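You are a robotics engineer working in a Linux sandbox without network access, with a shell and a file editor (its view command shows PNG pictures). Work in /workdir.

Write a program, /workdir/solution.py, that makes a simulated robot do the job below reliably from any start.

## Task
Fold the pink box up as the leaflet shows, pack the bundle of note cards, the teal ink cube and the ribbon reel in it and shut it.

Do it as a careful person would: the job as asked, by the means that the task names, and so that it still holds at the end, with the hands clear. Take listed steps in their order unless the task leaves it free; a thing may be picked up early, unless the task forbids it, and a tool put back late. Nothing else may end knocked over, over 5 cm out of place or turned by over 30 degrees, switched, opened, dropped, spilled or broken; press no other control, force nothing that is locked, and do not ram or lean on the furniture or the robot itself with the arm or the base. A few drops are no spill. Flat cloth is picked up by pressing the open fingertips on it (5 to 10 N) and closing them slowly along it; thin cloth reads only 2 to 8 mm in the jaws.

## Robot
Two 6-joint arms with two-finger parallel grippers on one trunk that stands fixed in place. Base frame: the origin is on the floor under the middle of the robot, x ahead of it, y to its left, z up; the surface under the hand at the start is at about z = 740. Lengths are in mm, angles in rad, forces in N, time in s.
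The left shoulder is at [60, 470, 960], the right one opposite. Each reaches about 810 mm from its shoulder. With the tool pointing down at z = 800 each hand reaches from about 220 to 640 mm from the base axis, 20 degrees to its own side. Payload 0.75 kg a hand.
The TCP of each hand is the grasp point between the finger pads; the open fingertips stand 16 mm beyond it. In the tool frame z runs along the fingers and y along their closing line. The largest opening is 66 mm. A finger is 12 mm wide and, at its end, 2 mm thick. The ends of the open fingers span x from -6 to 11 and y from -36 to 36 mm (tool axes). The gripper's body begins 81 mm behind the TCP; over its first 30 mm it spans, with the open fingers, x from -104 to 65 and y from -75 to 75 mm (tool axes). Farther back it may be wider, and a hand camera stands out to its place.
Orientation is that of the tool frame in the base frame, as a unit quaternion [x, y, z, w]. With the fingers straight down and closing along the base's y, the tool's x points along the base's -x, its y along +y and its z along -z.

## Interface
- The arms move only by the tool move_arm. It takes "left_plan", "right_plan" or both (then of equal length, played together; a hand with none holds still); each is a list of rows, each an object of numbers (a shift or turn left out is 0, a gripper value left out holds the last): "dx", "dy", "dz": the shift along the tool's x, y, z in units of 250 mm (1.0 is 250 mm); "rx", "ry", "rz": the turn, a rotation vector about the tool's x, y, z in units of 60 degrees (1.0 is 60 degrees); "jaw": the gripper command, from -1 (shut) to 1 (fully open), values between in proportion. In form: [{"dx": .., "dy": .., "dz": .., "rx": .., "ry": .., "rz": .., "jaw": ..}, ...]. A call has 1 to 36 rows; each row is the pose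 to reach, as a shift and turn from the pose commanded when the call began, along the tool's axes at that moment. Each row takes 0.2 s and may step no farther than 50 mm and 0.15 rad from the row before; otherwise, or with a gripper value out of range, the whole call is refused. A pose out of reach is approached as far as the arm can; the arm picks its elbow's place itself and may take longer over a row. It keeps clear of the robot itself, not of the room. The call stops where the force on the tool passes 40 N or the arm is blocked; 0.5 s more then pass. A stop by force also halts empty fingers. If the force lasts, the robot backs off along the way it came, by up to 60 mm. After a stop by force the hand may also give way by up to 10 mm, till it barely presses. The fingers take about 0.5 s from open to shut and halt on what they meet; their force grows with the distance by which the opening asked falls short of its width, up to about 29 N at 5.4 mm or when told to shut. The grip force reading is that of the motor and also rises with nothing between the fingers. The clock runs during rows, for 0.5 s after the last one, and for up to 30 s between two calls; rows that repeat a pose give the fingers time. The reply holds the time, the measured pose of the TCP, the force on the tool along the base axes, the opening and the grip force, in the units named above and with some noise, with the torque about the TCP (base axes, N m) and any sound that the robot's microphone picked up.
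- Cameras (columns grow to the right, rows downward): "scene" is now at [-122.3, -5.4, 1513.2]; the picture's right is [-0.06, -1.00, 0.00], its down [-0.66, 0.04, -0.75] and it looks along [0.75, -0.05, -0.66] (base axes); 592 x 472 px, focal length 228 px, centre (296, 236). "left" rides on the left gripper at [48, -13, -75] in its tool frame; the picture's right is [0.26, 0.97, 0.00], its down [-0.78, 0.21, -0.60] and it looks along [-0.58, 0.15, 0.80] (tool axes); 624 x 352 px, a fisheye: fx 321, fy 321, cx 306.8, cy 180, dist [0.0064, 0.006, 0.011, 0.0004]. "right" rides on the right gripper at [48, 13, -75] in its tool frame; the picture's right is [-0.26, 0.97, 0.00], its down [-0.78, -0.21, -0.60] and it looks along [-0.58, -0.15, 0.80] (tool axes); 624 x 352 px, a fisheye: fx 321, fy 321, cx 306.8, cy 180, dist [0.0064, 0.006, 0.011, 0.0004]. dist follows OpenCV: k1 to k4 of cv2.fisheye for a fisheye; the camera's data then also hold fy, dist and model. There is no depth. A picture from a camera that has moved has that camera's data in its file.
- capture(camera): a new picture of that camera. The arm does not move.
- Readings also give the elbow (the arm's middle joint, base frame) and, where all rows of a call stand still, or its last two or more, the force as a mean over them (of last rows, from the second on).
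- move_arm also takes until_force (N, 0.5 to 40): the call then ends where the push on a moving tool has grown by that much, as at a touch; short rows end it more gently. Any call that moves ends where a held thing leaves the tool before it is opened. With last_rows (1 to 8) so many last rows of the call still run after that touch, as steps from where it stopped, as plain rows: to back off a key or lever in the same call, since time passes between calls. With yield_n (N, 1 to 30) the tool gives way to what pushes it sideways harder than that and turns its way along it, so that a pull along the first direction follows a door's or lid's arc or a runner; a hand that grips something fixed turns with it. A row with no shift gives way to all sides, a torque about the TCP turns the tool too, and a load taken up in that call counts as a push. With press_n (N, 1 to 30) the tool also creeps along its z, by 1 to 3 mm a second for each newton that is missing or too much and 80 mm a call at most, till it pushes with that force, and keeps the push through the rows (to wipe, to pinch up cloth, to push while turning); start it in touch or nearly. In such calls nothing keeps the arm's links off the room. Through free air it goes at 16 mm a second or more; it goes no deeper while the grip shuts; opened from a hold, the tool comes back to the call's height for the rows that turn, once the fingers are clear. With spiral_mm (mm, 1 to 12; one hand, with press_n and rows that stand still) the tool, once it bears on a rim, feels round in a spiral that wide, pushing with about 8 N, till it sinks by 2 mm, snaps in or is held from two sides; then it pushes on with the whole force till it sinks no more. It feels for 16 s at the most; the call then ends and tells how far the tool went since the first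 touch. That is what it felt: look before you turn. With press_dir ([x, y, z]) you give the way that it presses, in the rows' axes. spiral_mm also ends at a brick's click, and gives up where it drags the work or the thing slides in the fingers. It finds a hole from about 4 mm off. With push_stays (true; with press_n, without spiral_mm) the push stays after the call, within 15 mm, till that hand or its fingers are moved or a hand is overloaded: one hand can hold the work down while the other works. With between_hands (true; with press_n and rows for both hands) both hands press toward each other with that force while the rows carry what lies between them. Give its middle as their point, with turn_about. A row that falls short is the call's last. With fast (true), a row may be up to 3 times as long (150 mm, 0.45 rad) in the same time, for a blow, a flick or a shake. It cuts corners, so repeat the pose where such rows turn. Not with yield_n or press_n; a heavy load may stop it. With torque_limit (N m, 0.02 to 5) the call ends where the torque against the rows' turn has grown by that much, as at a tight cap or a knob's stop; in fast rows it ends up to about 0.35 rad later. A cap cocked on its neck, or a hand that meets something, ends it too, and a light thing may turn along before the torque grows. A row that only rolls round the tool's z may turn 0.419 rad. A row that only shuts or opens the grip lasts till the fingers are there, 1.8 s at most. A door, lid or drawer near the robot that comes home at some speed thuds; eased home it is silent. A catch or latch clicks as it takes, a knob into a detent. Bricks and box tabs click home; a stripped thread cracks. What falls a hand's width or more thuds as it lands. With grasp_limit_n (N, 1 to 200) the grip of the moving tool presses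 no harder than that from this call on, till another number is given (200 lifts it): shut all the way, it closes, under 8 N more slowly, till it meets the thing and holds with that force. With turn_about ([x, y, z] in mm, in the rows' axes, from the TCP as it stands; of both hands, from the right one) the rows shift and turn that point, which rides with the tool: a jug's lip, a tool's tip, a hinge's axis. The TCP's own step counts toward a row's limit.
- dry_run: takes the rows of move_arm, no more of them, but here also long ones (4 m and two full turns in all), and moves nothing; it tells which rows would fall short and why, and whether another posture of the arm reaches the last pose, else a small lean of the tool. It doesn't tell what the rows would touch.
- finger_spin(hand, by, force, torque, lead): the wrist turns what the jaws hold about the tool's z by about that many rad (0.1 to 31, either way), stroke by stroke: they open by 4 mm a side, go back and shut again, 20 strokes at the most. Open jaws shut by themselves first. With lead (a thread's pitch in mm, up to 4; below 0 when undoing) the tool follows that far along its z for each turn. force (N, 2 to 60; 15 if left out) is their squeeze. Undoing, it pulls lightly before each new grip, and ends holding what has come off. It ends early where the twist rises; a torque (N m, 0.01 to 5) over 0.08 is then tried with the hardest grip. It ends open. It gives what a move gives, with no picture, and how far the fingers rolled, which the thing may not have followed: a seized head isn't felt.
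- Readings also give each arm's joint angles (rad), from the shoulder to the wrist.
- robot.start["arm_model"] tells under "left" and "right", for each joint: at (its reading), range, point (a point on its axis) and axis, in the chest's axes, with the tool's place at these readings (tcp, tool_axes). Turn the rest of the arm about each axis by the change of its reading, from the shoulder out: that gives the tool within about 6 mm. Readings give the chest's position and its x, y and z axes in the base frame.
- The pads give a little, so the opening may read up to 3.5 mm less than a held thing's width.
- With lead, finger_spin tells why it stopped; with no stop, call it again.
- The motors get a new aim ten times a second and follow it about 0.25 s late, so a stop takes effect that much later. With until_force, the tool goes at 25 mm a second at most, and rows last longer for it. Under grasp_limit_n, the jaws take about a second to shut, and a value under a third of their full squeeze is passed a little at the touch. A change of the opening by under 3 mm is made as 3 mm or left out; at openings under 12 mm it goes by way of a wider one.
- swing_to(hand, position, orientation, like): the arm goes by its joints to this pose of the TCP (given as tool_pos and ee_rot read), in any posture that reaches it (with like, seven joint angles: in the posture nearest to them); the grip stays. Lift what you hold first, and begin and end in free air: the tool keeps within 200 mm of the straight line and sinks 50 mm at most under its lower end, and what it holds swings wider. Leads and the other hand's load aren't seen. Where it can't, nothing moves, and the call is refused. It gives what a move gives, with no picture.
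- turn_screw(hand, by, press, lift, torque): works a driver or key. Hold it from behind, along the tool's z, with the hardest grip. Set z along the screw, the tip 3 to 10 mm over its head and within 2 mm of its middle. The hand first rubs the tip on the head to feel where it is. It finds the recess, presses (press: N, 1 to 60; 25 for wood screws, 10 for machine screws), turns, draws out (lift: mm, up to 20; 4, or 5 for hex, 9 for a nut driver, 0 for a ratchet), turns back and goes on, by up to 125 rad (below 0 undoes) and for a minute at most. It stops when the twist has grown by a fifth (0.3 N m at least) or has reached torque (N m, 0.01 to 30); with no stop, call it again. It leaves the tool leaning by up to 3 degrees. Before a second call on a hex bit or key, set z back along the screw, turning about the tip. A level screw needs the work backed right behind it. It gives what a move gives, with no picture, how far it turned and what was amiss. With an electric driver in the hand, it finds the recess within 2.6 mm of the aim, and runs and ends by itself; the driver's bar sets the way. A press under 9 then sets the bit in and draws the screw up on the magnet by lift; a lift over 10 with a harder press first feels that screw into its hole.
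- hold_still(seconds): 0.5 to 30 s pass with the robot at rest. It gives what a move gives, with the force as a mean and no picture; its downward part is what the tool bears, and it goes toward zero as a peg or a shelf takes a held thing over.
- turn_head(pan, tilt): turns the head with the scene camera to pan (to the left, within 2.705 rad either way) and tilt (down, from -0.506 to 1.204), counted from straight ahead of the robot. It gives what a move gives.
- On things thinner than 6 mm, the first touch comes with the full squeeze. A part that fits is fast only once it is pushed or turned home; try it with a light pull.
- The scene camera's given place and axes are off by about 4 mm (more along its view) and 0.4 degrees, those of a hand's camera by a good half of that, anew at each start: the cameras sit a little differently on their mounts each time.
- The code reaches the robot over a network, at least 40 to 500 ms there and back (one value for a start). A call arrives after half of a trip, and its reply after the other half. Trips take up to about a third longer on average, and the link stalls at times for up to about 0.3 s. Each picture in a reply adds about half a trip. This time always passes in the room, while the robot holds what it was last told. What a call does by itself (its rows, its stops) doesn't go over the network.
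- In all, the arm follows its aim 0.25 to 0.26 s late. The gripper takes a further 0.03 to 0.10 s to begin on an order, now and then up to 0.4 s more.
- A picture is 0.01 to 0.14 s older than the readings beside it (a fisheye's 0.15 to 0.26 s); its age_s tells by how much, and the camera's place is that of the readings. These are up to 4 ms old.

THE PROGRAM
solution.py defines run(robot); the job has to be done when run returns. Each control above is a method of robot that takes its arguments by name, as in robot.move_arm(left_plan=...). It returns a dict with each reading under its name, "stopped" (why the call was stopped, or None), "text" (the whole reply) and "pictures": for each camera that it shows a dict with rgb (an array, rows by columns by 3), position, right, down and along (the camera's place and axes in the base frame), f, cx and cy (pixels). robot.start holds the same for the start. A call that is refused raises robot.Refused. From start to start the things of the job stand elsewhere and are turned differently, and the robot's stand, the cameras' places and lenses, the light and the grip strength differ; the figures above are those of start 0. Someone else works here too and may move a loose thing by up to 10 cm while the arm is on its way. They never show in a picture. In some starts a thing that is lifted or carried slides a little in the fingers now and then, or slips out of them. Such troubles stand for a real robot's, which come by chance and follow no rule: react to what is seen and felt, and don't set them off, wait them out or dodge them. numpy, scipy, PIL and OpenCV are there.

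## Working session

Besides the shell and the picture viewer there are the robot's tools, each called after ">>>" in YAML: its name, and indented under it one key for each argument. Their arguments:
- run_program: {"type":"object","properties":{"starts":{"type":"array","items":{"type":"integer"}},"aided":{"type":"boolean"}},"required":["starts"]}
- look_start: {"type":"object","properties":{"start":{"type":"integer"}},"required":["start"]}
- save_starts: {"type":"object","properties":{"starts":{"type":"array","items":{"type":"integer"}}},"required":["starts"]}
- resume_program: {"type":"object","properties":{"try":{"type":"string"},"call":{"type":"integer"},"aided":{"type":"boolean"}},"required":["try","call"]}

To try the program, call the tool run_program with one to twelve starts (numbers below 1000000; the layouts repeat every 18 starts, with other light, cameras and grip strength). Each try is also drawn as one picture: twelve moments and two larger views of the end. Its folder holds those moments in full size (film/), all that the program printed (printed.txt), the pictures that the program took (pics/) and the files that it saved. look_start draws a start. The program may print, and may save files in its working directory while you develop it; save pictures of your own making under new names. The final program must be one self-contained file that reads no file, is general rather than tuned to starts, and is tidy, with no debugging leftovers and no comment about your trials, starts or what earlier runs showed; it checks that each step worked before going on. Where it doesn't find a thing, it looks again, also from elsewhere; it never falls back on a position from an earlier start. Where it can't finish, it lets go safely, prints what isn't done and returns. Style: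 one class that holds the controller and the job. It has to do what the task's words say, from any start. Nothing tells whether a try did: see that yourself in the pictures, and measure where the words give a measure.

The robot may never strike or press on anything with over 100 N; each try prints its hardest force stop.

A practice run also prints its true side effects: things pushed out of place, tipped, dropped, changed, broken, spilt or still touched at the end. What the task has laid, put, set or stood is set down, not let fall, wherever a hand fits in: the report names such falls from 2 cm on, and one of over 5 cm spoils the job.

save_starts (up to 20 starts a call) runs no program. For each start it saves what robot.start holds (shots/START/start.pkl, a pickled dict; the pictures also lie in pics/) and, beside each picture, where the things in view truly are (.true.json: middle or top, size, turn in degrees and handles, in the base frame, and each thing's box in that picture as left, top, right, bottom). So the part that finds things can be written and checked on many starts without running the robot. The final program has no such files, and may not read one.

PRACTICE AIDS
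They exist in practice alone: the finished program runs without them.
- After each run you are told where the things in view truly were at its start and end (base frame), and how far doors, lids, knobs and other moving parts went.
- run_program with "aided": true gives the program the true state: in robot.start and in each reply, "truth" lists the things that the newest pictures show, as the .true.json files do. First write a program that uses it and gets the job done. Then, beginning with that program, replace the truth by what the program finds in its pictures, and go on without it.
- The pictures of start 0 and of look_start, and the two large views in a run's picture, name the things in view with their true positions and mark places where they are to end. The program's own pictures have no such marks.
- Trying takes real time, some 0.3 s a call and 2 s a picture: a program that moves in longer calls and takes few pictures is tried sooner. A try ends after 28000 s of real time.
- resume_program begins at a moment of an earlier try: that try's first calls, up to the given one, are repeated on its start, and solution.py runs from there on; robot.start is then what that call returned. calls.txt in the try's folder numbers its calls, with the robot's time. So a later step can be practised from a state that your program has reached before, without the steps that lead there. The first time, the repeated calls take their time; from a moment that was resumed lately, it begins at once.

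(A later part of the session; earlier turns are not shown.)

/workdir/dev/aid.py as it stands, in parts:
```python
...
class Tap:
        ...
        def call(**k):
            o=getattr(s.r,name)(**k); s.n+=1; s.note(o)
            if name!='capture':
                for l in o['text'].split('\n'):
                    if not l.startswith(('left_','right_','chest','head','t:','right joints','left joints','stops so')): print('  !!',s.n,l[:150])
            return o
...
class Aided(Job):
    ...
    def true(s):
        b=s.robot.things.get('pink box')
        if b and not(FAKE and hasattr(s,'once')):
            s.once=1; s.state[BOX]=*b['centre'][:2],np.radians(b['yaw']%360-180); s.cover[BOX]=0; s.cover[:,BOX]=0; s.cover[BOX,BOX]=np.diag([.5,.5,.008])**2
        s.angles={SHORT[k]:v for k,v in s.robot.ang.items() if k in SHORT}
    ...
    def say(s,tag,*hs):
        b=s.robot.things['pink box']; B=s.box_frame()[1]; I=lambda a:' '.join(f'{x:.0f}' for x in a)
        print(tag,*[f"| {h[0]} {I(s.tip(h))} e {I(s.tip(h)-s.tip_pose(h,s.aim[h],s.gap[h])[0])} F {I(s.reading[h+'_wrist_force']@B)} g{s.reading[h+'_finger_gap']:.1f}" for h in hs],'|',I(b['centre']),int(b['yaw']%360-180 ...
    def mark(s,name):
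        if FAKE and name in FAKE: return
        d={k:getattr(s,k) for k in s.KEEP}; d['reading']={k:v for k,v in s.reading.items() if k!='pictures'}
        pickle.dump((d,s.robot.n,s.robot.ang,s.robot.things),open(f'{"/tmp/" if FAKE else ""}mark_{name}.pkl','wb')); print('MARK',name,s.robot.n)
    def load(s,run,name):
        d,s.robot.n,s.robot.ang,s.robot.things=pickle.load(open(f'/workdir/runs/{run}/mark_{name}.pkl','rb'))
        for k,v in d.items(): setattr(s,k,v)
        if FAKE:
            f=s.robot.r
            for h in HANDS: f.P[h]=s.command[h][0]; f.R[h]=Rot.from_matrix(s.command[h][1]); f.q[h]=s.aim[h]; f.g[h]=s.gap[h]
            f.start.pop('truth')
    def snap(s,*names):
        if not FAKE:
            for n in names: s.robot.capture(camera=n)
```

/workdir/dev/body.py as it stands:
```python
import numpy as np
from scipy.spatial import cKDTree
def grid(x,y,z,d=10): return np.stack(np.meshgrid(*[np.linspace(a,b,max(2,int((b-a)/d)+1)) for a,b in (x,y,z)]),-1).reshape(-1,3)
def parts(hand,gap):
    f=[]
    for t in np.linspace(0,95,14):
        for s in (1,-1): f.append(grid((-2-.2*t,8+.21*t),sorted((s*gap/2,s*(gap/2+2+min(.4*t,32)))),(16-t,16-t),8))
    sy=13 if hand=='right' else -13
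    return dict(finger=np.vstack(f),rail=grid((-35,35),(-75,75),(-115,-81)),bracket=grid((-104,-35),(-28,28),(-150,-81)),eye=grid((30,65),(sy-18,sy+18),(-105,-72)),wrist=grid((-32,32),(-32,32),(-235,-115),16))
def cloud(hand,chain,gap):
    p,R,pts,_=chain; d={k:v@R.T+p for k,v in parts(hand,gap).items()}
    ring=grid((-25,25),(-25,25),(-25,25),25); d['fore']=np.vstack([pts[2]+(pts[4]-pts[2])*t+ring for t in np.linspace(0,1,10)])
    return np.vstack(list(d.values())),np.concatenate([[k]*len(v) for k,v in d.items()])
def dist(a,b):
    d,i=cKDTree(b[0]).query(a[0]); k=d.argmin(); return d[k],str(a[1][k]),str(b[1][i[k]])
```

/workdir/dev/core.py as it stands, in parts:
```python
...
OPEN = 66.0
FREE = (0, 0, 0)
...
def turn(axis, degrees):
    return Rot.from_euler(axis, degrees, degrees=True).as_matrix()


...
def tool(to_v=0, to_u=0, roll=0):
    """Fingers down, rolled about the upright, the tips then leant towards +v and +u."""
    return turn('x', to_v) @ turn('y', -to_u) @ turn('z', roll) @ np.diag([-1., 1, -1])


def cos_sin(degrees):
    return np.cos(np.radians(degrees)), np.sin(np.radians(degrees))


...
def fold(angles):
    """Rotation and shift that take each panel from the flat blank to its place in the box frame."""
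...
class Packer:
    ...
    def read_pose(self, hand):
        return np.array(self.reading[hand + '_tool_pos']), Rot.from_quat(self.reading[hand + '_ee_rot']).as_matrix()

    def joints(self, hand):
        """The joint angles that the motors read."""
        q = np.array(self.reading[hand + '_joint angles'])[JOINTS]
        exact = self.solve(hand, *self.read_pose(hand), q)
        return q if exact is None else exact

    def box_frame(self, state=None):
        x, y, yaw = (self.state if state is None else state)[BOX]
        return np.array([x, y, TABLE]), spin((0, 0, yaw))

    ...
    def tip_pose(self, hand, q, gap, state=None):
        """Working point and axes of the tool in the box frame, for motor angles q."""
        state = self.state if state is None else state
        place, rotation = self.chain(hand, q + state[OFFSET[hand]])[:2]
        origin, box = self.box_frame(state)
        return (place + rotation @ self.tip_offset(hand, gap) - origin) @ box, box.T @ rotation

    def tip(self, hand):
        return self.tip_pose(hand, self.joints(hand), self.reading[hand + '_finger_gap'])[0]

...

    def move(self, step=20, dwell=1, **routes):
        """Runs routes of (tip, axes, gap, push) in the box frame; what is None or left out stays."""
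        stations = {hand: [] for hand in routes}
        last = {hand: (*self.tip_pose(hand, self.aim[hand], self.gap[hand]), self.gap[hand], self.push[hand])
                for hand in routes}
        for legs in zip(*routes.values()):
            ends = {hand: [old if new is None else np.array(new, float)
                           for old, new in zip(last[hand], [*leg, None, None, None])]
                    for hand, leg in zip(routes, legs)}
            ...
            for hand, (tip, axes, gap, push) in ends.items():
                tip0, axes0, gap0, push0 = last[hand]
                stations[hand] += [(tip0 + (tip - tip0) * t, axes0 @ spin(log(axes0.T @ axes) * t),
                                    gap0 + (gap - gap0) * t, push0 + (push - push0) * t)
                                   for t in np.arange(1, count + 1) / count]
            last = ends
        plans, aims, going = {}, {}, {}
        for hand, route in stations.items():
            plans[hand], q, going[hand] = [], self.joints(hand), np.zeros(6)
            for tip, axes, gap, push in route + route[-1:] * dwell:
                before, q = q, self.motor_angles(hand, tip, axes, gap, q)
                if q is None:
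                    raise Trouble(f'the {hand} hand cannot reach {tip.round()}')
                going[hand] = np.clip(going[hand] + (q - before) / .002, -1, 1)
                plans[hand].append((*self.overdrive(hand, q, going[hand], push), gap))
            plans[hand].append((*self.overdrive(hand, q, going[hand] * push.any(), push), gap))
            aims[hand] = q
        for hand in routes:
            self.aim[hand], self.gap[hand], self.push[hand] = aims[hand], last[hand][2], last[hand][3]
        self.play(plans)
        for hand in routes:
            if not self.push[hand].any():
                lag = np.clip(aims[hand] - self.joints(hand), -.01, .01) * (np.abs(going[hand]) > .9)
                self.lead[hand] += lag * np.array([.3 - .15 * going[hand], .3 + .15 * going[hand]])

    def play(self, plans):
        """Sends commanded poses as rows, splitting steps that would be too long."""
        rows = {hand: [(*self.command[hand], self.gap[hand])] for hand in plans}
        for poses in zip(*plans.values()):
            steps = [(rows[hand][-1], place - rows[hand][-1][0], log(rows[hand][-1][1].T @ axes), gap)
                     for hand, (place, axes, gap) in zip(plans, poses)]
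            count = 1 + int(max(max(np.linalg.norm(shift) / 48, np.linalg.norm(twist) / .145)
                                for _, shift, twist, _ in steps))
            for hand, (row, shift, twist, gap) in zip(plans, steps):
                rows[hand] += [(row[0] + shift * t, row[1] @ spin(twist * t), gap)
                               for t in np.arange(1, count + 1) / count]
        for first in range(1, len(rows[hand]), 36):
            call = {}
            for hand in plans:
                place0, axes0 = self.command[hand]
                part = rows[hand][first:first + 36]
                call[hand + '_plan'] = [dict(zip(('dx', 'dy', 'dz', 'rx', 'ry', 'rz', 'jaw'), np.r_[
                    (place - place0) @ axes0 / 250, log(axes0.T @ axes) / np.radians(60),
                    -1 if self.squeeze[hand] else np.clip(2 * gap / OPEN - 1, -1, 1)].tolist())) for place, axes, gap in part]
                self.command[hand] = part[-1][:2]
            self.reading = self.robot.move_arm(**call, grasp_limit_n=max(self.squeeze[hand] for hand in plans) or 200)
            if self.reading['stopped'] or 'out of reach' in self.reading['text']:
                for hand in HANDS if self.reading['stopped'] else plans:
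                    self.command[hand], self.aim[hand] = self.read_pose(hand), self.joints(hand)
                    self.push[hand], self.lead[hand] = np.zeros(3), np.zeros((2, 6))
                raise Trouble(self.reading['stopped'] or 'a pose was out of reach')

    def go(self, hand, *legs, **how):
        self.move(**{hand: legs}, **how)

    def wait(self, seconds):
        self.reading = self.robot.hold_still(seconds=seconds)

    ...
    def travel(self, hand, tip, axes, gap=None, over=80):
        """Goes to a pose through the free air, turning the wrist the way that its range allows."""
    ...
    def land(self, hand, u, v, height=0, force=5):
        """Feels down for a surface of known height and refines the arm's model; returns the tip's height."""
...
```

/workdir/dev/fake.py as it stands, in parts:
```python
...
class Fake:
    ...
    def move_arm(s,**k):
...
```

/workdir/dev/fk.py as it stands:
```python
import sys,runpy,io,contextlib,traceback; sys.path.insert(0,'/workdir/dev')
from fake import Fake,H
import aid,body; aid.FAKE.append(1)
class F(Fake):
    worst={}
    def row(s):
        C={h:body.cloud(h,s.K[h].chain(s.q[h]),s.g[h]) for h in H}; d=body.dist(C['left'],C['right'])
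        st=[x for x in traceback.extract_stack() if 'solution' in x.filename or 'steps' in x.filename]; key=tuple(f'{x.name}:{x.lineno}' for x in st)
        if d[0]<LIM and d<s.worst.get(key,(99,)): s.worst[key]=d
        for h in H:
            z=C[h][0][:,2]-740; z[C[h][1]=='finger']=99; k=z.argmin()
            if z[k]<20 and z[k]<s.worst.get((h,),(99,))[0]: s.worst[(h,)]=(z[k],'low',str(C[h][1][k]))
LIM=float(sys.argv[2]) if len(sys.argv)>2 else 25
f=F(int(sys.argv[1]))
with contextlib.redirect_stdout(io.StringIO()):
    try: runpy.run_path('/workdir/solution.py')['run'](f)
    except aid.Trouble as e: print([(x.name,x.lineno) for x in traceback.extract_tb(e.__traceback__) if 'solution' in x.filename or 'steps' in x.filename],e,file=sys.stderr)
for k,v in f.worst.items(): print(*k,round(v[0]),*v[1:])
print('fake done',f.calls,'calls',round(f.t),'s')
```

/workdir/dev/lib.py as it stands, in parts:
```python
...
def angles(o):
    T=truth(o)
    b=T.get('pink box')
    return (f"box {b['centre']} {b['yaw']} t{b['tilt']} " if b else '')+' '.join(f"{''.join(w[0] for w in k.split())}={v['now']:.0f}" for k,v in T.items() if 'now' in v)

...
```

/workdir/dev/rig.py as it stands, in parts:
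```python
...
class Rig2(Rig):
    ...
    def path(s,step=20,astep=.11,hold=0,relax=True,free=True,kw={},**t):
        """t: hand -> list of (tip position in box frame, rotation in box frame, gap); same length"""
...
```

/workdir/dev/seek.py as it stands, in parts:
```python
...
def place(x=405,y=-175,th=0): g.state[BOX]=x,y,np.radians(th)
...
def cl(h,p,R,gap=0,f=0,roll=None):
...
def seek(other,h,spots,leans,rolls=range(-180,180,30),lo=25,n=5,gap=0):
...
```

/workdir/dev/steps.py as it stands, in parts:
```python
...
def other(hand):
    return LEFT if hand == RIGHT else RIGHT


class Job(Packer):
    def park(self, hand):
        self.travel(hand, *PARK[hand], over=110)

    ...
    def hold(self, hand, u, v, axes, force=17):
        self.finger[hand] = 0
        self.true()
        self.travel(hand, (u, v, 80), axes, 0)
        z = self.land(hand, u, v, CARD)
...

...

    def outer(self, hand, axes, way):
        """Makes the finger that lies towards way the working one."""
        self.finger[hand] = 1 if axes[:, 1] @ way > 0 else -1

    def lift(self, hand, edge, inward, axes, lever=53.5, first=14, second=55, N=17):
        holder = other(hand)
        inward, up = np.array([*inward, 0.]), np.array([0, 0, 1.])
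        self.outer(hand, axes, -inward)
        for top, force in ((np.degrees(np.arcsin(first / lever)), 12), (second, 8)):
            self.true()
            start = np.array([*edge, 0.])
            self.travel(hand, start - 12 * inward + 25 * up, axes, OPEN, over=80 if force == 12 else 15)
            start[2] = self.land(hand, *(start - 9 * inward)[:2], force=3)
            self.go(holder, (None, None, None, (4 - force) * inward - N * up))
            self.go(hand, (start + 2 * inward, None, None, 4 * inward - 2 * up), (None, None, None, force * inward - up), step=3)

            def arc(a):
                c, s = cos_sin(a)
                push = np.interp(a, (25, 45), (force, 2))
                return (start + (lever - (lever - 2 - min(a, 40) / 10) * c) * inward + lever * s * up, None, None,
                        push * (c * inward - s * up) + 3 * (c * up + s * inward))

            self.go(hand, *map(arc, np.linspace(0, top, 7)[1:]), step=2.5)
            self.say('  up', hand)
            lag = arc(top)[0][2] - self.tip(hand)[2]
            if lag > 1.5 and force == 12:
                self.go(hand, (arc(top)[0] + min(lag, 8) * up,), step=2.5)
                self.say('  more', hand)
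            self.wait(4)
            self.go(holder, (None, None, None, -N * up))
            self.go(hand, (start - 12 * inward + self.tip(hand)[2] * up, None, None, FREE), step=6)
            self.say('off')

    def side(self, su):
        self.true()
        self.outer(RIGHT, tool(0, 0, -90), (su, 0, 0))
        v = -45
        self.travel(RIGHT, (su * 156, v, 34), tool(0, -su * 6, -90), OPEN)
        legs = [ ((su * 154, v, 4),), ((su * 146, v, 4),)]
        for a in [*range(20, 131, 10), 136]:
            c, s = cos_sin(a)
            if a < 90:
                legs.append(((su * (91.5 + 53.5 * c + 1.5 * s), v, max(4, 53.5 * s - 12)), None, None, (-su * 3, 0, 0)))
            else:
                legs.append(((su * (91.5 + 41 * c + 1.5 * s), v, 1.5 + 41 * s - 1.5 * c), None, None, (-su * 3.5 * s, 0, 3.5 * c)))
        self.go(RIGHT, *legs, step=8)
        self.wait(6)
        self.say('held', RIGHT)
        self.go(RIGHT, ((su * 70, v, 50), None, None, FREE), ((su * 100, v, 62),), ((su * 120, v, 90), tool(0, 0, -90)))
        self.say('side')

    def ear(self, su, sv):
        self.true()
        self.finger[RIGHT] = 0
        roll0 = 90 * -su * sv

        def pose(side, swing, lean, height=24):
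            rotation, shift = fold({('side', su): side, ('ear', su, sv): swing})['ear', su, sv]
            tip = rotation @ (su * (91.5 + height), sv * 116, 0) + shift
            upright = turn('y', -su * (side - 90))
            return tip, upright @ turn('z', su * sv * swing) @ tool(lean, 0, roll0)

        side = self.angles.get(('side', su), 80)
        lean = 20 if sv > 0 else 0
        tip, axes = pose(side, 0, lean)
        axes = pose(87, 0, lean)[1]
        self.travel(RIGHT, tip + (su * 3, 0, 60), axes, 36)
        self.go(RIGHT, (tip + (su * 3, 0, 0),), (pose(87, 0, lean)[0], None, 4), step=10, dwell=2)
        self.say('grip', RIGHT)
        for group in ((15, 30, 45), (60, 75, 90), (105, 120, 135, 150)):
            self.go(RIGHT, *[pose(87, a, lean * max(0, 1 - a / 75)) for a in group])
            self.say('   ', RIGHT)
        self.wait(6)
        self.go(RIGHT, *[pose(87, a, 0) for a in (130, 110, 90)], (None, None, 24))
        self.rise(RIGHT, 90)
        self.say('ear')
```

```bash
cd /workdir/dev; python3 - <<'E'
s=open('core.py').read()
s=s.replace("def move(self, step=20, dwell=1, **routes):","def move(self, step=20, dwell=1, press=None, **routes):")
s=s.replace("plans[hand], q, going[hand] = [], self.joints(hand), np.zeros(6)","""plans[hand], going[hand] = [], np.zeros(6)
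            q = self.aim[hand] if self.push[hand].any() else self.joints(hand)""")
s=s.replace("        self.play(plans)\n","        self.play(plans, press)\n").replace("def play(self, plans):","def play(self, plans, press):")
s=s.replace("""                self.command[hand] = part[-1][:2]
""","""                self.command[hand] = part[-1][:2]
                if press is not None:
                    force = np.linalg.norm(press)
                    call.update(press_n=force, press_dir=(self.box_frame()[1] @ press @ axes0 / force).tolist())
""")
open('core.py','w').write(s)
E
cd ..; cat > solution.py <<'E'
import sys; sys.path.insert(0,'/workdir/dev')
from aid import *
L,R=HANDS
def probe(g,hand,su,v,axes,P):
    holder=other(hand); inward=np.array([-su,0,0.]); up=np.array([0,0,1.]); g.outer(hand,axes,-inward); g.true()
    start=np.array([su*145,v,0.]); g.travel(hand,start-12*inward+25*up,axes,OPEN)
    start[2]=g.land(hand,*(start-9*inward)[:2],force=3)
    g.go(holder,(None,None,None,-8*inward-22*up))
    g.go(hand,(start+1*inward,None,None,4*inward-2*up),(None,None,None,P*inward-up),step=3); g.say('push',hand,holder)
    def arc(a):
        c,s=cos_sin(a); return (start+(53.5-52.5*c)*inward+53.5*s*up,None,None,P*c*inward+2*up)
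    g.go(hand,*[arc(0)]*4,*map(arc,(10,20,30,40,50)),step=2,press=P*inward); g.say('up',hand,holder)
    g.wait(3); g.say('wait',hand,holder); print(g.command[hand][0]-g.read_pose(hand)[0])
    g.go(hand,(start-12*inward+g.tip(hand)[2]*up,None,None,FREE),step=6); g.say('off',hand); g.go(holder,(None,None,None,-17*up))
def run(robot):
    g=Aided(robot); g.load('040_start5','cal')
    g.hold(L,-25,45,tool(-25,20,-180))
    probe(g,R,1,20,tool(15,-10,-103),10)
    g.park(L)
    g.hold(R,20,30,tool(15,-20,-60))
    probe(g,L,-1,50,tool(-20,12,-105),10)
E
python3 dev/fk.py 5
```

```text
left 20 low rail
right 17 low bracket
fake done 31 calls 77 s
```

>>> resume_program:
  try: "040_start5"
  call: 42
  aided: true

```text
start 5: the program crashed; ended at 177 s after 28 calls; force stops 1, the hardest at 40 N; side effects: order box is still touched; picture: runs/044_start5/film.png
truly, at the start (base frame, mm): pink box middle [409.0, -114.0, 741.0], turned -176.0 degrees; bundle of note cards middle [460.0, 163.0, 757.0], turned -86.0 degrees; pink box inside top [409.0, -116.0, 743.0], turned -176.0 degrees; teal ink cube middle [369.0, 157.0, 757.0], turned -86.0 degrees; ribbon reel middle [293.0, 151.0, 757.0], turned -86.0 degrees; order board middle [383.0, 158.0, 744.0], turned -86.0 degrees; folded yellow t-shirt middle [381.0, 411.0, 792.0], turned -90.0 degrees; pink box inner wall middle [398.0, 53.0, 741.0], turned to -0.0 degrees (shut 90.0, open 0.0); folded yellow t-shirt middle [387.0, 405.0, 771.0], turned -89.0 degrees; pink box wall top middle [400.0, 23.0, 741.0], turned to -0.0 degrees (shut 90.0, open 0.0); pink box right side middle [291.0, -122.0, 741.0], turned to 0.0 degrees (shut 90.0, open 0.0); pink box right front ear middle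 [284.0, -15.0, 741.0], turned to -0.0 degrees (shut 90.0, open 0.0); folded yellow t-shirt middle [390.0, 409.0, 750.0], turned -91.0 degrees; pink box front wall middle [402.0, -6.0, 741.0], turned to -0.0 degrees (shut 90.0, open 0.0); pink box right back ear middle [298.0, -230.0, 741.0], turned to 0.0 degrees (shut 90.0, open 0.0); pink box left front ear middle [520.0, 1.0, 741.0], turned to -0.0 degrees (shut 90.0, open 0.0)
truly, at the end (base frame, mm): pink box middle [409.0, -179.0, 741.0], turned -180.0 degrees; bundle of note cards middle [460.0, 163.0, 757.0], turned -86.0 degrees; pink box inside top [409.0, -180.0, 743.0], turned -180.0 degrees; teal ink cube middle [369.0, 157.0, 757.0], turned -86.0 degrees; ribbon reel middle [293.0, 151.0, 757.0], turned -86.0 degrees; pink box right side middle [291.0, -179.0, 742.0], turned to 0.1 degrees (shut 90.0, open 0.0); pink box front wall middle [409.0, -70.0, 742.0], turned to 0.1 degrees (shut 90.0, open 0.0); pink box right front ear middle [291.0, -71.0, 742.0], turned to 0.0 degrees (shut 90.0, open 0.0); pink box back wall middle [409.0, -287.0, 742.0], turned to 0.0 degrees (shut 90.0, open 0.0); pink box wall top middle [409.0, -40.0, 742.0], turned to -0.1 degrees (shut 90.0, open 0.0); pink box right back ear middle [291.0, -286.0, 742.0], turned to 0.1 degrees (shut 90.0, open 0.0); pink box left side middle [527.0, -178.0, 747.0], turned to 11.5 degrees (shut 90.0, open 0.0); pink box inner wall middle [409.0, -11.0, 742.0], turned to 0.1 degrees (shut 90.0, open 0.0); pink box left front ear middle [527.0, -71.0, 747.0], turned to 0.1 degrees (shut 90.0, open 0.0); pink box left back ear middle [527.0, -286.0, 747.0], turned to 0.1 degrees (shut 90.0, open 0.0); pink box lid middle [409.0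, -390.0, 742.0], turned to -0.0 degrees (shut 90.0, open 0.0)
truly, parts that move: pink box inner wall turns from 90 (shut) to 0 (open) degrees: -0 at the start, -0 to 0.2 on the way, 0.1 at the end; pink box wall top turns from 90 (shut) to 0 (open) degrees: -0 at the start, -0.1 to -0 on the way, -0.1 at the end; pink box right side turns from 90 (shut) to 0 (open) degrees: 0 at the start, 0 to 0.1 on the way, 0.1 at the end; pink box right front ear turns from 90 (shut) to 0 (open) degrees: -0 at the start, -0 to -0 on the way, 0 at the end; pink box front wall turns from 90 (shut) to 0 (open) degrees: -0 at the start, -0 to 0.1 on the way, 0.1 at the end; pink box right back ear turns from 90 (shut) to 0 (open) degrees: 0 at the start, 0 to 0.1 on the way, 0.1 at the end; pink box left front ear turns from 90 (shut) to 0 (open) degrees: -0 at the start, -0 to 0.1 on the way, 0.1 at the end; pink box lid flap turns from 90 (shut) to 0 (open) degrees: 0.1 at the start, 0.1 to 0.1 on the way, 0.1 at the end
[land l 0.2] [land r 1.3] push | r 144 22 2 e 0 2 0 F 15 3 -7 g66.0 | l -26 45 5 e -1 1 -0 F -12 8 18 g0.0 | 407 -178 741 1  
up | r 52 28 49 e -73 8 6 F 15 9 -6 g66.0 | l -26 45 5 e -1 1 -0 F -10 4 16 g0.0 | 406 -179 741 0  ls=12
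wait | r 52 28 49 e -74 8 6 F 12 6 -5 g66.0 | l -26 45 5 e -1 1 -0 F -9 2 17 g0.0 | 406 -179 741 0  ls=12
[72.9  5.6 15.7]
off | r 88 20 50 e -69 -0 -1 F -6 -3 -3 g66.0 | 406 -179 741 0  ls=12
[land r -0.8] [land l 1.2] push | l -146 50 3 e -2 0 0 F -20 24 6 g66.0 | r -45 21 4 e -64 -8 -0 F 3 -4 26 g0.0 | 407 -178 741 0  ls=12
  !! 70 stopped in row 18 (left hand): the force on the tool passed its limit at 40 N (the readings are from after the stop) (hand on the other arm); the comm
Traceback (most recent call last):
  File "solution.py", line 21, in run
    probe(g,L,-1,50,tool(-20,12,-105),10)
    ~~~~~^^^^^^^^^^^^^^^^^^^^^^^^^^^^^^^^
  File "solution.py", line 12, in probe
    g.go(hand,*[arc(0)]*4,*map(arc,(10,20,30,40,50)),step=2,press=P*inward); g.say('up',hand,holder)
    ~~~~^^^^^^^^^^^^^^^^^^^^^^^^^^^^^^^^^^^^^^^^^^^^^^^^^^^^^^^^^^^^^^^^^^^
  File "/workdir/dev/core.py", line 291, in go
    self.move(**{hand: legs}, **how)
    ~~~~~~~~~^^^^^^^^^^^^^^^^^^^^^^^
  File "/workdir/dev/core.py", line 254, in move
    self.play(plans, press)
    ~~~~~~~~~^^^^^^^^^^^^^^
  File "/workdir/dev/core.py", line 288, in play
    raise Trouble(self.reading['stopped'] or 'a pose was out of reach')
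core.Trouble: stopped in row 18 (left hand): the force on the tool passed its limit at 40 N (the readings are from after the stop) (hand on the other arm); the commanded pose is now the measured one
```

```bash
cd /workdir/dev; python3 - <<'E'
s=open('core.py').read()
s=s.replace("def move(self, step=20, dwell=1, press=None, **routes):","def move(self, step=20, dwell=1, **routes):")
s=s.replace("        self.play(plans, press)\n","        self.play(plans)\n").replace("def play(self, plans, press):","def play(self, plans):")
a=s.index("                if press is not None:"); b=s.index("            self.reading = self.robot.move_arm(")
s=s[:a]+s[b:]
open('core.py','w').write(s)
s=open('steps.py').read()
a=s.index("    def lift("); b=s.index("    def side(")
s=s[:a]+'''    def lift(self, hand, edge, inward, axes, lever=53.5, stages=((42, 13), (62, 9))):
        holder = other(hand)
        inward, up = np.array([*inward, 0.]), np.array([0, 0, 1.])
        self.outer(hand, axes, -inward)
        over = 80
        for top, force in stages:
            self.true()
            start = np.array([*edge, 0.])
            self.travel(hand, start - 12 * inward + 25 * up, axes, OPEN, over)
            over = 15
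            start[2] = self.land(hand, *(start - 9 * inward)[:2], force=3)
            self.go(holder, (None, None, None, (4 - force) * inward - 22 * up))
            self.go(hand, (start + 2 * inward, None, None, 4 * inward - 2 * up), (None, None, None, force * inward - up), step=3)
            legs = []
            for a in np.linspace(0, top, 9)[1:]:
                c, s = cos_sin(a)
                push = np.interp(a, (40, 60), (force, 3))
                legs.append((start + (lever - (lever - 2 - a / 20) * c) * inward + lever * s * up, None, None, push * c * inward + up))
            self.go(hand, *legs, step=2)
            self.say('  up', hand, holder)
            self.wait(3)
            self.go(holder, (None, None, None, -17 * up))
            self.go(hand, (start - 12 * inward + self.tip(hand)[2] * up, None, None, FREE), step=6)
            self.say('off')

'''+s[b:]
a=s.index("    def side("); b=s.index("        self.wait(6)\n        self.say('held'")
s=s[:a]+'''    def side(self, su, hand, v, lean):
        self.true()
        axes = tool(lean, -su * 6, -90)
        self.outer(hand, axes, (su, 0, 0))
        rest = self.angles.get(('side', su), 30)
        self.travel(hand, (su * 152, v, max(4, 53.5 * cos_sin(rest)[1] - 14)), axes, OPEN)
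        legs = []
        for a in [*range(int(rest), 131, 10), 136]:
            c, s = cos_sin(a)
            if a < 90:
                legs.append(((su * (91.5 + 53.5 * c + 1.5 * s), v, max(4, 53.5 * s - 14)), None, None, (-su * 3, 0, 0)))
            else:
                legs.append(((su * (91.5 + 41 * c + 1.5 * s), v, 1.5 + 41 * s - 1.5 * c), None, None, (-su * 3.5 * s, 0, 3.5 * c)))
        self.go(hand, *legs, step=6)
        self.wait(6)
        self.say('held', hand)
        self.go(hand, ((su * 70, v, 50), None, None, FREE), ((su * 100, v, 62),), ((su * 110, v, 85),))
        self.say('side')

'''+s[s.index("    def ear("):]
open('steps.py','w').write(s)
E
cat > t1.py <<'E'
from seek import *
L,R=HANDS; P=itertools.product; place(405,-180)
def over(h,su,v,a,r=-90): return [cl(h,(su*u,v,z),tool(a,-su*6,r),66,(su,0,0)) for u,z in((153,4),(130,25),(90,42),(62,30))]
seek(over(R,1,-40,10),L,[(-25,45)],P((-25,-30),(10,20,25)),n=3)
seek(over(R,-1,-40,10),L,[(-25,45),(0,55)],P((-25,-30),(10,20,25)),n=3)
seek(over(L,-1,55,-28),R,[(30,-20),(30,0)],P((15,25),(-10,-20)),n=3)
def ear(su,sv,h=R):
    out=[]
    for sw in (0,30,60,90,120,150):
        rot,sh=fold({('side',su):85,('ear',su,sv):sw})['ear',su,sv]
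        out.append(cl(h,rot@(su*115.5,sv*116,0)+sh,turn('y',su*5)@turn('z',su*sv*sw)@tool(20*(sv>0)*max(0,1-sw/75),0,-90*su*sv),4))
    return out
seek(ear(1,-1)+ear(-1,-1),L,[(0,70),(0,100)],P((-25,-30),(10,20)),n=4)
E
python3 t1.py
```

```text
67 rail eye (-25, 45) -30 25 60 27
63 bracket rail (-25, 45) -30 25 -120 29
62 eye eye (-25, 45) -25 20 120 28

46 eye eye (0, 55) -30 10 90 28
39 eye eye (0, 55) -30 10 60 37
38 eye eye (0, 55) -30 20 60 33

69 eye bracket (30, -20) 25 -20 -60 28
66 rail bracket (30, -20) 25 -20 -90 32
64 rail bracket (30, -20) 25 -10 -90 40

45 eye bracket (0, 100) -30 10 90 28
40 eye bracket (0, 100) -30 10 60 37
38 eye bracket (0, 100) -25 10 90 40
38 eye bracket (0, 100) -30 10 30 43
```

```bash
cd /workdir; cat > solution.py <<'E'
import sys; sys.path.insert(0,'/workdir/dev')
from aid import *
L,R=HANDS
def run(robot):
    g=Aided(robot); g.load('040_start5','cal')
    g.hold(L,-25,45,tool(-25,20,140))
    g.lift(R,(145,20),(-1,0),tool(15,-10,-103))
    g.side(1,R,-40,10)
    g.park(L)
    g.hold(R,30,10,tool(22,-20,-60))
    g.lift(L,(-145,40),(1,0),tool(-22,12,-105))
    g.side(-1,L,62,-28); g.park(L); g.park(R); g.mark('sides')
    g.hold(L,0,115,tool(-28,10,90))
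    g.ear(1,-1); g.ear(-1,-1)
    g.hold(L,-50,150,tool(-25,20,140)); g.ear(1,1)
    g.park(R); g.hold(L,70,180,tool(-30,0,90))
    g.ear(-1,1); g.park(L); g.park(R); g.mark('ears')
    g.snap('scene')
E
python3 dev/fk.py 5
```

```text
left -14 low bracket
right -4 low bracket
fake done 121 calls 360 s
```

```bash
cd /workdir; sed -i 's/^import aid,body; aid.FAKE.append(1)/import aid,body,core; aid.FAKE.append(1)\nfor a in (core.GIVE,core.SAG,core.PLAY,core.LOAD_PLAY): a[:]=0/' dev/fk.py; python3 dev/fk.py 5
```

```text
fake done 121 calls 355 s
```

>>> resume_program:
  try: "040_start5"
  call: 42
  aided: true

```text
start 5: the program crashed; ended at 218 s after 40 calls; force stops 1, the hardest at 40 N; side effects: order box is still touched; order box right side is still touched; picture: runs/045_start5/film.png
truly, at the start (base frame, mm): pink box middle [409.0, -114.0, 741.0], turned -176.0 degrees; bundle of note cards middle [460.0, 163.0, 757.0], turned -86.0 degrees; pink box inside top [409.0, -116.0, 743.0], turned -176.0 degrees; teal ink cube middle [369.0, 157.0, 757.0], turned -86.0 degrees; ribbon reel middle [293.0, 151.0, 757.0], turned -86.0 degrees; order board middle [383.0, 158.0, 744.0], turned -86.0 degrees; folded yellow t-shirt middle [381.0, 411.0, 792.0], turned -90.0 degrees; pink box inner wall middle [398.0, 53.0, 741.0], turned to -0.0 degrees (shut 90.0, open 0.0); folded yellow t-shirt middle [387.0, 405.0, 771.0], turned -89.0 degrees; pink box wall top middle [400.0, 23.0, 741.0], turned to -0.0 degrees (shut 90.0, open 0.0); pink box right side middle [291.0, -122.0, 741.0], turned to 0.0 degrees (shut 90.0, open 0.0); pink box right front ear middle [284.0, -15.0, 741.0], turned to -0.0 degrees (shut 90.0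, open 0.0); folded yellow t-shirt middle [390.0, 409.0, 750.0], turned -91.0 degrees; pink box front wall middle [402.0, -6.0, 741.0], turned to -0.0 degrees (shut 90.0, open 0.0); pink box right back ear middle [298.0, -230.0, 741.0], turned to 0.0 degrees (shut 90.0, open 0.0); pink box left front ear middle [520.0, 1.0, 741.0], turned to -0.0 degrees (shut 90.0, open 0.0)
truly, at the end (base frame, mm): pink box middle [403.0, -180.0, 741.0], turned 179.0 degrees; bundle of note cards middle [460.0, 163.0, 757.0], turned -86.0 degrees; pink box inside top [403.0, -182.0, 743.0], turned 179.0 degrees; ribbon reel middle [293.0, 151.0, 757.0], turned -86.0 degrees; pink box right side middle [285.0, -177.0, 742.0], turned to 0.1 degrees (shut 90.0, open 0.0); pink box left side middle [504.0, -183.0, 767.0], turned to 69.9 degrees (shut 90.0, open 0.0); pink box right front ear middle [288.0, -69.0, 742.0], turned to 0.0 degrees (shut 90.0, open 0.0); pink box front wall middle [406.0, -72.0, 742.0], turned to 0.0 degrees (shut 90.0, open 0.0); pink box back wall middle [400.0, -288.0, 742.0], turned to 0.0 degrees (shut 90.0, open 0.0); pink box left front ear middle [506.0, -75.0, 766.0], turned to 0.1 degrees (shut 90.0, open 0.0); pink box left back ear middle [501.0, -290.0, 766.0], turned to 0.2 degrees (shut 90.0, open 0.0); pink box wall top middle [407.0, -42.0, 742.0], turned to -0.1 degrees (shut 90.0, open 0.0); pink box right back ear middle [282.0, -285.0, 742.0], turned to 0.2 degrees (shut 90.0, open 0.0); pink box inner wall middle [407.0, -13.0, 742.0], turned to 0.1 degrees (shut 90.0, open 0.0); pink box lid middle [398.0, -391.0, 742.0], turned to -0.0 degrees (shut 90.0, open 0.0); pink box left lid wing middle [505.0, -397.0, 742.0], turned to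 0.1 degrees (shut 90.0, open 0.0)
truly, parts that move: pink box inner wall turns from 90 (shut) to 0 (open) degrees: -0 at the start, -0 to 0.2 on the way, 0.1 at the end; pink box wall top turns from 90 (shut) to 0 (open) degrees: -0 at the start, -0.1 to -0 on the way, -0.1 at the end; pink box right side turns from 90 (shut) to 0 (open) degrees: 0 at the start, 0 to 0.2 on the way, 0.1 at the end; pink box right front ear turns from 90 (shut) to 0 (open) degrees: -0 at the start, -0 to -0 on the way, 0 at the end; pink box front wall turns from 90 (shut) to 0 (open) degrees: -0 at the start, -0 to -0 on the way, 0 at the end; pink box right back ear turns from 90 (shut) to 0 (open) degrees: 0 at the start, 0 to 0.2 on the way, 0.2 at the end; pink box left front ear turns from 90 (shut) to 0 (open) degrees: -0 at the start, -0 to 0.1 on the way, 0.1 at the end; pink box lid flap turns from 90 (shut) to 0 (open) degrees: 0.1 at the start, 0.1 to 0.1 on the way, 0.1 at the end
[land l 0.7] [land r 1.3]   up | r 118 29 36 e -10 9 -2 F 21 11 -5 g66.0 | l -23 45 5 e 1 2 -1 F -11 6 16 g0.0 | 408 -177 741 0  ls=11
off | 409 -177 741 0  ls=11
[land r 0.7]   up | r 115 23 52 e 0 3 3 F 19 11 -5 g66.0 | l -26 44 6 e 2 3 -1 F -0 -10 15 g0.0 | 409 -177 741 0  ls=28
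off | 409 -177 741 0  ls=28
held | r 67 -40 37 e 4 0 6 F 10 2 -2 g66.0 | 405 -178 741 -1  ls=120
side | 405 -178 741 -2  ls=70
[land r 0.1] [land l 0.9]   !! 82 stopped in row 9 (left hand): the force on the tool passed its limit at 40 N (the readings are from after the stop); the commanded pose is now the mea
Traceback (most recent call last):
  File "solution.py", line 11, in run
    g.lift(L,(-145,40),(1,0),tool(-22,12,-105))
    ~~~~~~^^^^^^^^^^^^^^^^^^^^^^^^^^^^^^^^^^^^^
  File "/workdir/dev/steps.py", line 71, in lift
    self.go(hand, (start + 2 * inward, None, None, 4 * inward - 2 * up), (None, None, None, force * inward - up), step=3)
    ~~~~~~~^^^^^^^^^^^^^^^^^^^^^^^^^^^^^^^^^^^^^^^^^^^^^^^^^^^^^^^^^^^^^^^^^^^^^^^^^^^^^^^^^^^^^^^^^^^^^^^^^^^^^^^^^^^^^^
  File "/workdir/dev/core.py", line 288, in go
    self.move(**{hand: legs}, **how)
    ~~~~~~~~~^^^^^^^^^^^^^^^^^^^^^^^
  File "/workdir/dev/core.py", line 254, in move
    self.play(plans)
    ~~~~~~~~~^^^^^^^
  File "/workdir/dev/core.py", line 285, in play
    raise Trouble(self.reading['stopped'] or 'a pose was out of reach')
core.Trouble: stopped in row 9 (left hand): the force on the tool passed its limit at 40 N (the readings are from after the stop); the commanded pose is now the measured one
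```

```bash
cd /workdir; cat $(ls -d runs/* | tail -1)/printed.txt | head -14
```

```text
[land l 0.7] [land r 1.3]   up | r 118 29 36 e -10 9 -2 F 21 11 -5 g66.0 | l -23 45 5 e 1 2 -1 F -11 6 16 g0.0 | 408 -177 741 0  ls=11
off | 409 -177 741 0  ls=11
[land r 0.7]   up | r 115 23 52 e 0 3 3 F 19 11 -5 g66.0 | l -26 44 6 e 2 3 -1 F -0 -10 15 g0.0 | 409 -177 741 0  ls=28
off | 409 -177 741 0  ls=28
held | r 67 -40 37 e 4 0 6 F 10 2 -2 g66.0 | 405 -178 741 -1  ls=120
side | 405 -178 741 -2  ls=70
[land r 0.1] [land l 0.9]   !! 82 stopped in row 9 (left hand): the force on the tool passed its limit at 40 N (the readings are from after the stop); the commanded pose is now the mea
Traceback (most recent call last):
  File "solution.py", line 11, in run
    g.lift(L,(-145,40),(1,0),tool(-22,12,-105))
```

```bash
cd /workdir/dev; python3 - <<'E'
s=open('steps.py').read()
s=s.replace("None, None, (-su * 3.5 * s, 0, 3.5 * c)))","None, None, (-su * 5 * s, 0, 5 * c)))")
s=s.replace("""        self.go(hand, *legs, step=6)
        self.wait(6)""","""        self.go(hand, *legs, step=6)
        self.insist(hand)
        self.wait(6)""")
s=s.replace("    def outer(",'''    def insist(self, hand, most=6):
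        """Makes up for the distance by which the tip has stayed behind its aim."""
        aim = self.tip_pose(hand, self.aim[hand], self.gap[hand])[0]
        self.go(hand, (aim + np.clip(aim - self.tip(hand), -most, most),), step=3)

    def outer(''')
open('steps.py','w').write(s)
E
cd ..; sed -i 's/g.hold(L,-25,45,tool(-25,20,140))/g.hold(L,-25,35,tool(-27,20,150))/; s/g.lift(R,(145,20),(-1,0),tool(15,-10,-103))/g.lift(R,(145,10),(-1,0),tool(24,-8,-103))/; s/g.hold(R,30,10,/g.hold(R,30,25,/; s/g.lift(L,(-145,40),(1,0),tool(-22,12,-105))/g.lift(L,(-145,60),(1,0),tool(-32,12,-105))/; s/g.side(-1,L,62,-28)/g.side(-1,L,68,-32)/' solution.py; python3 dev/fk.py 5
```

```text
fake done 123 calls 356 s
```

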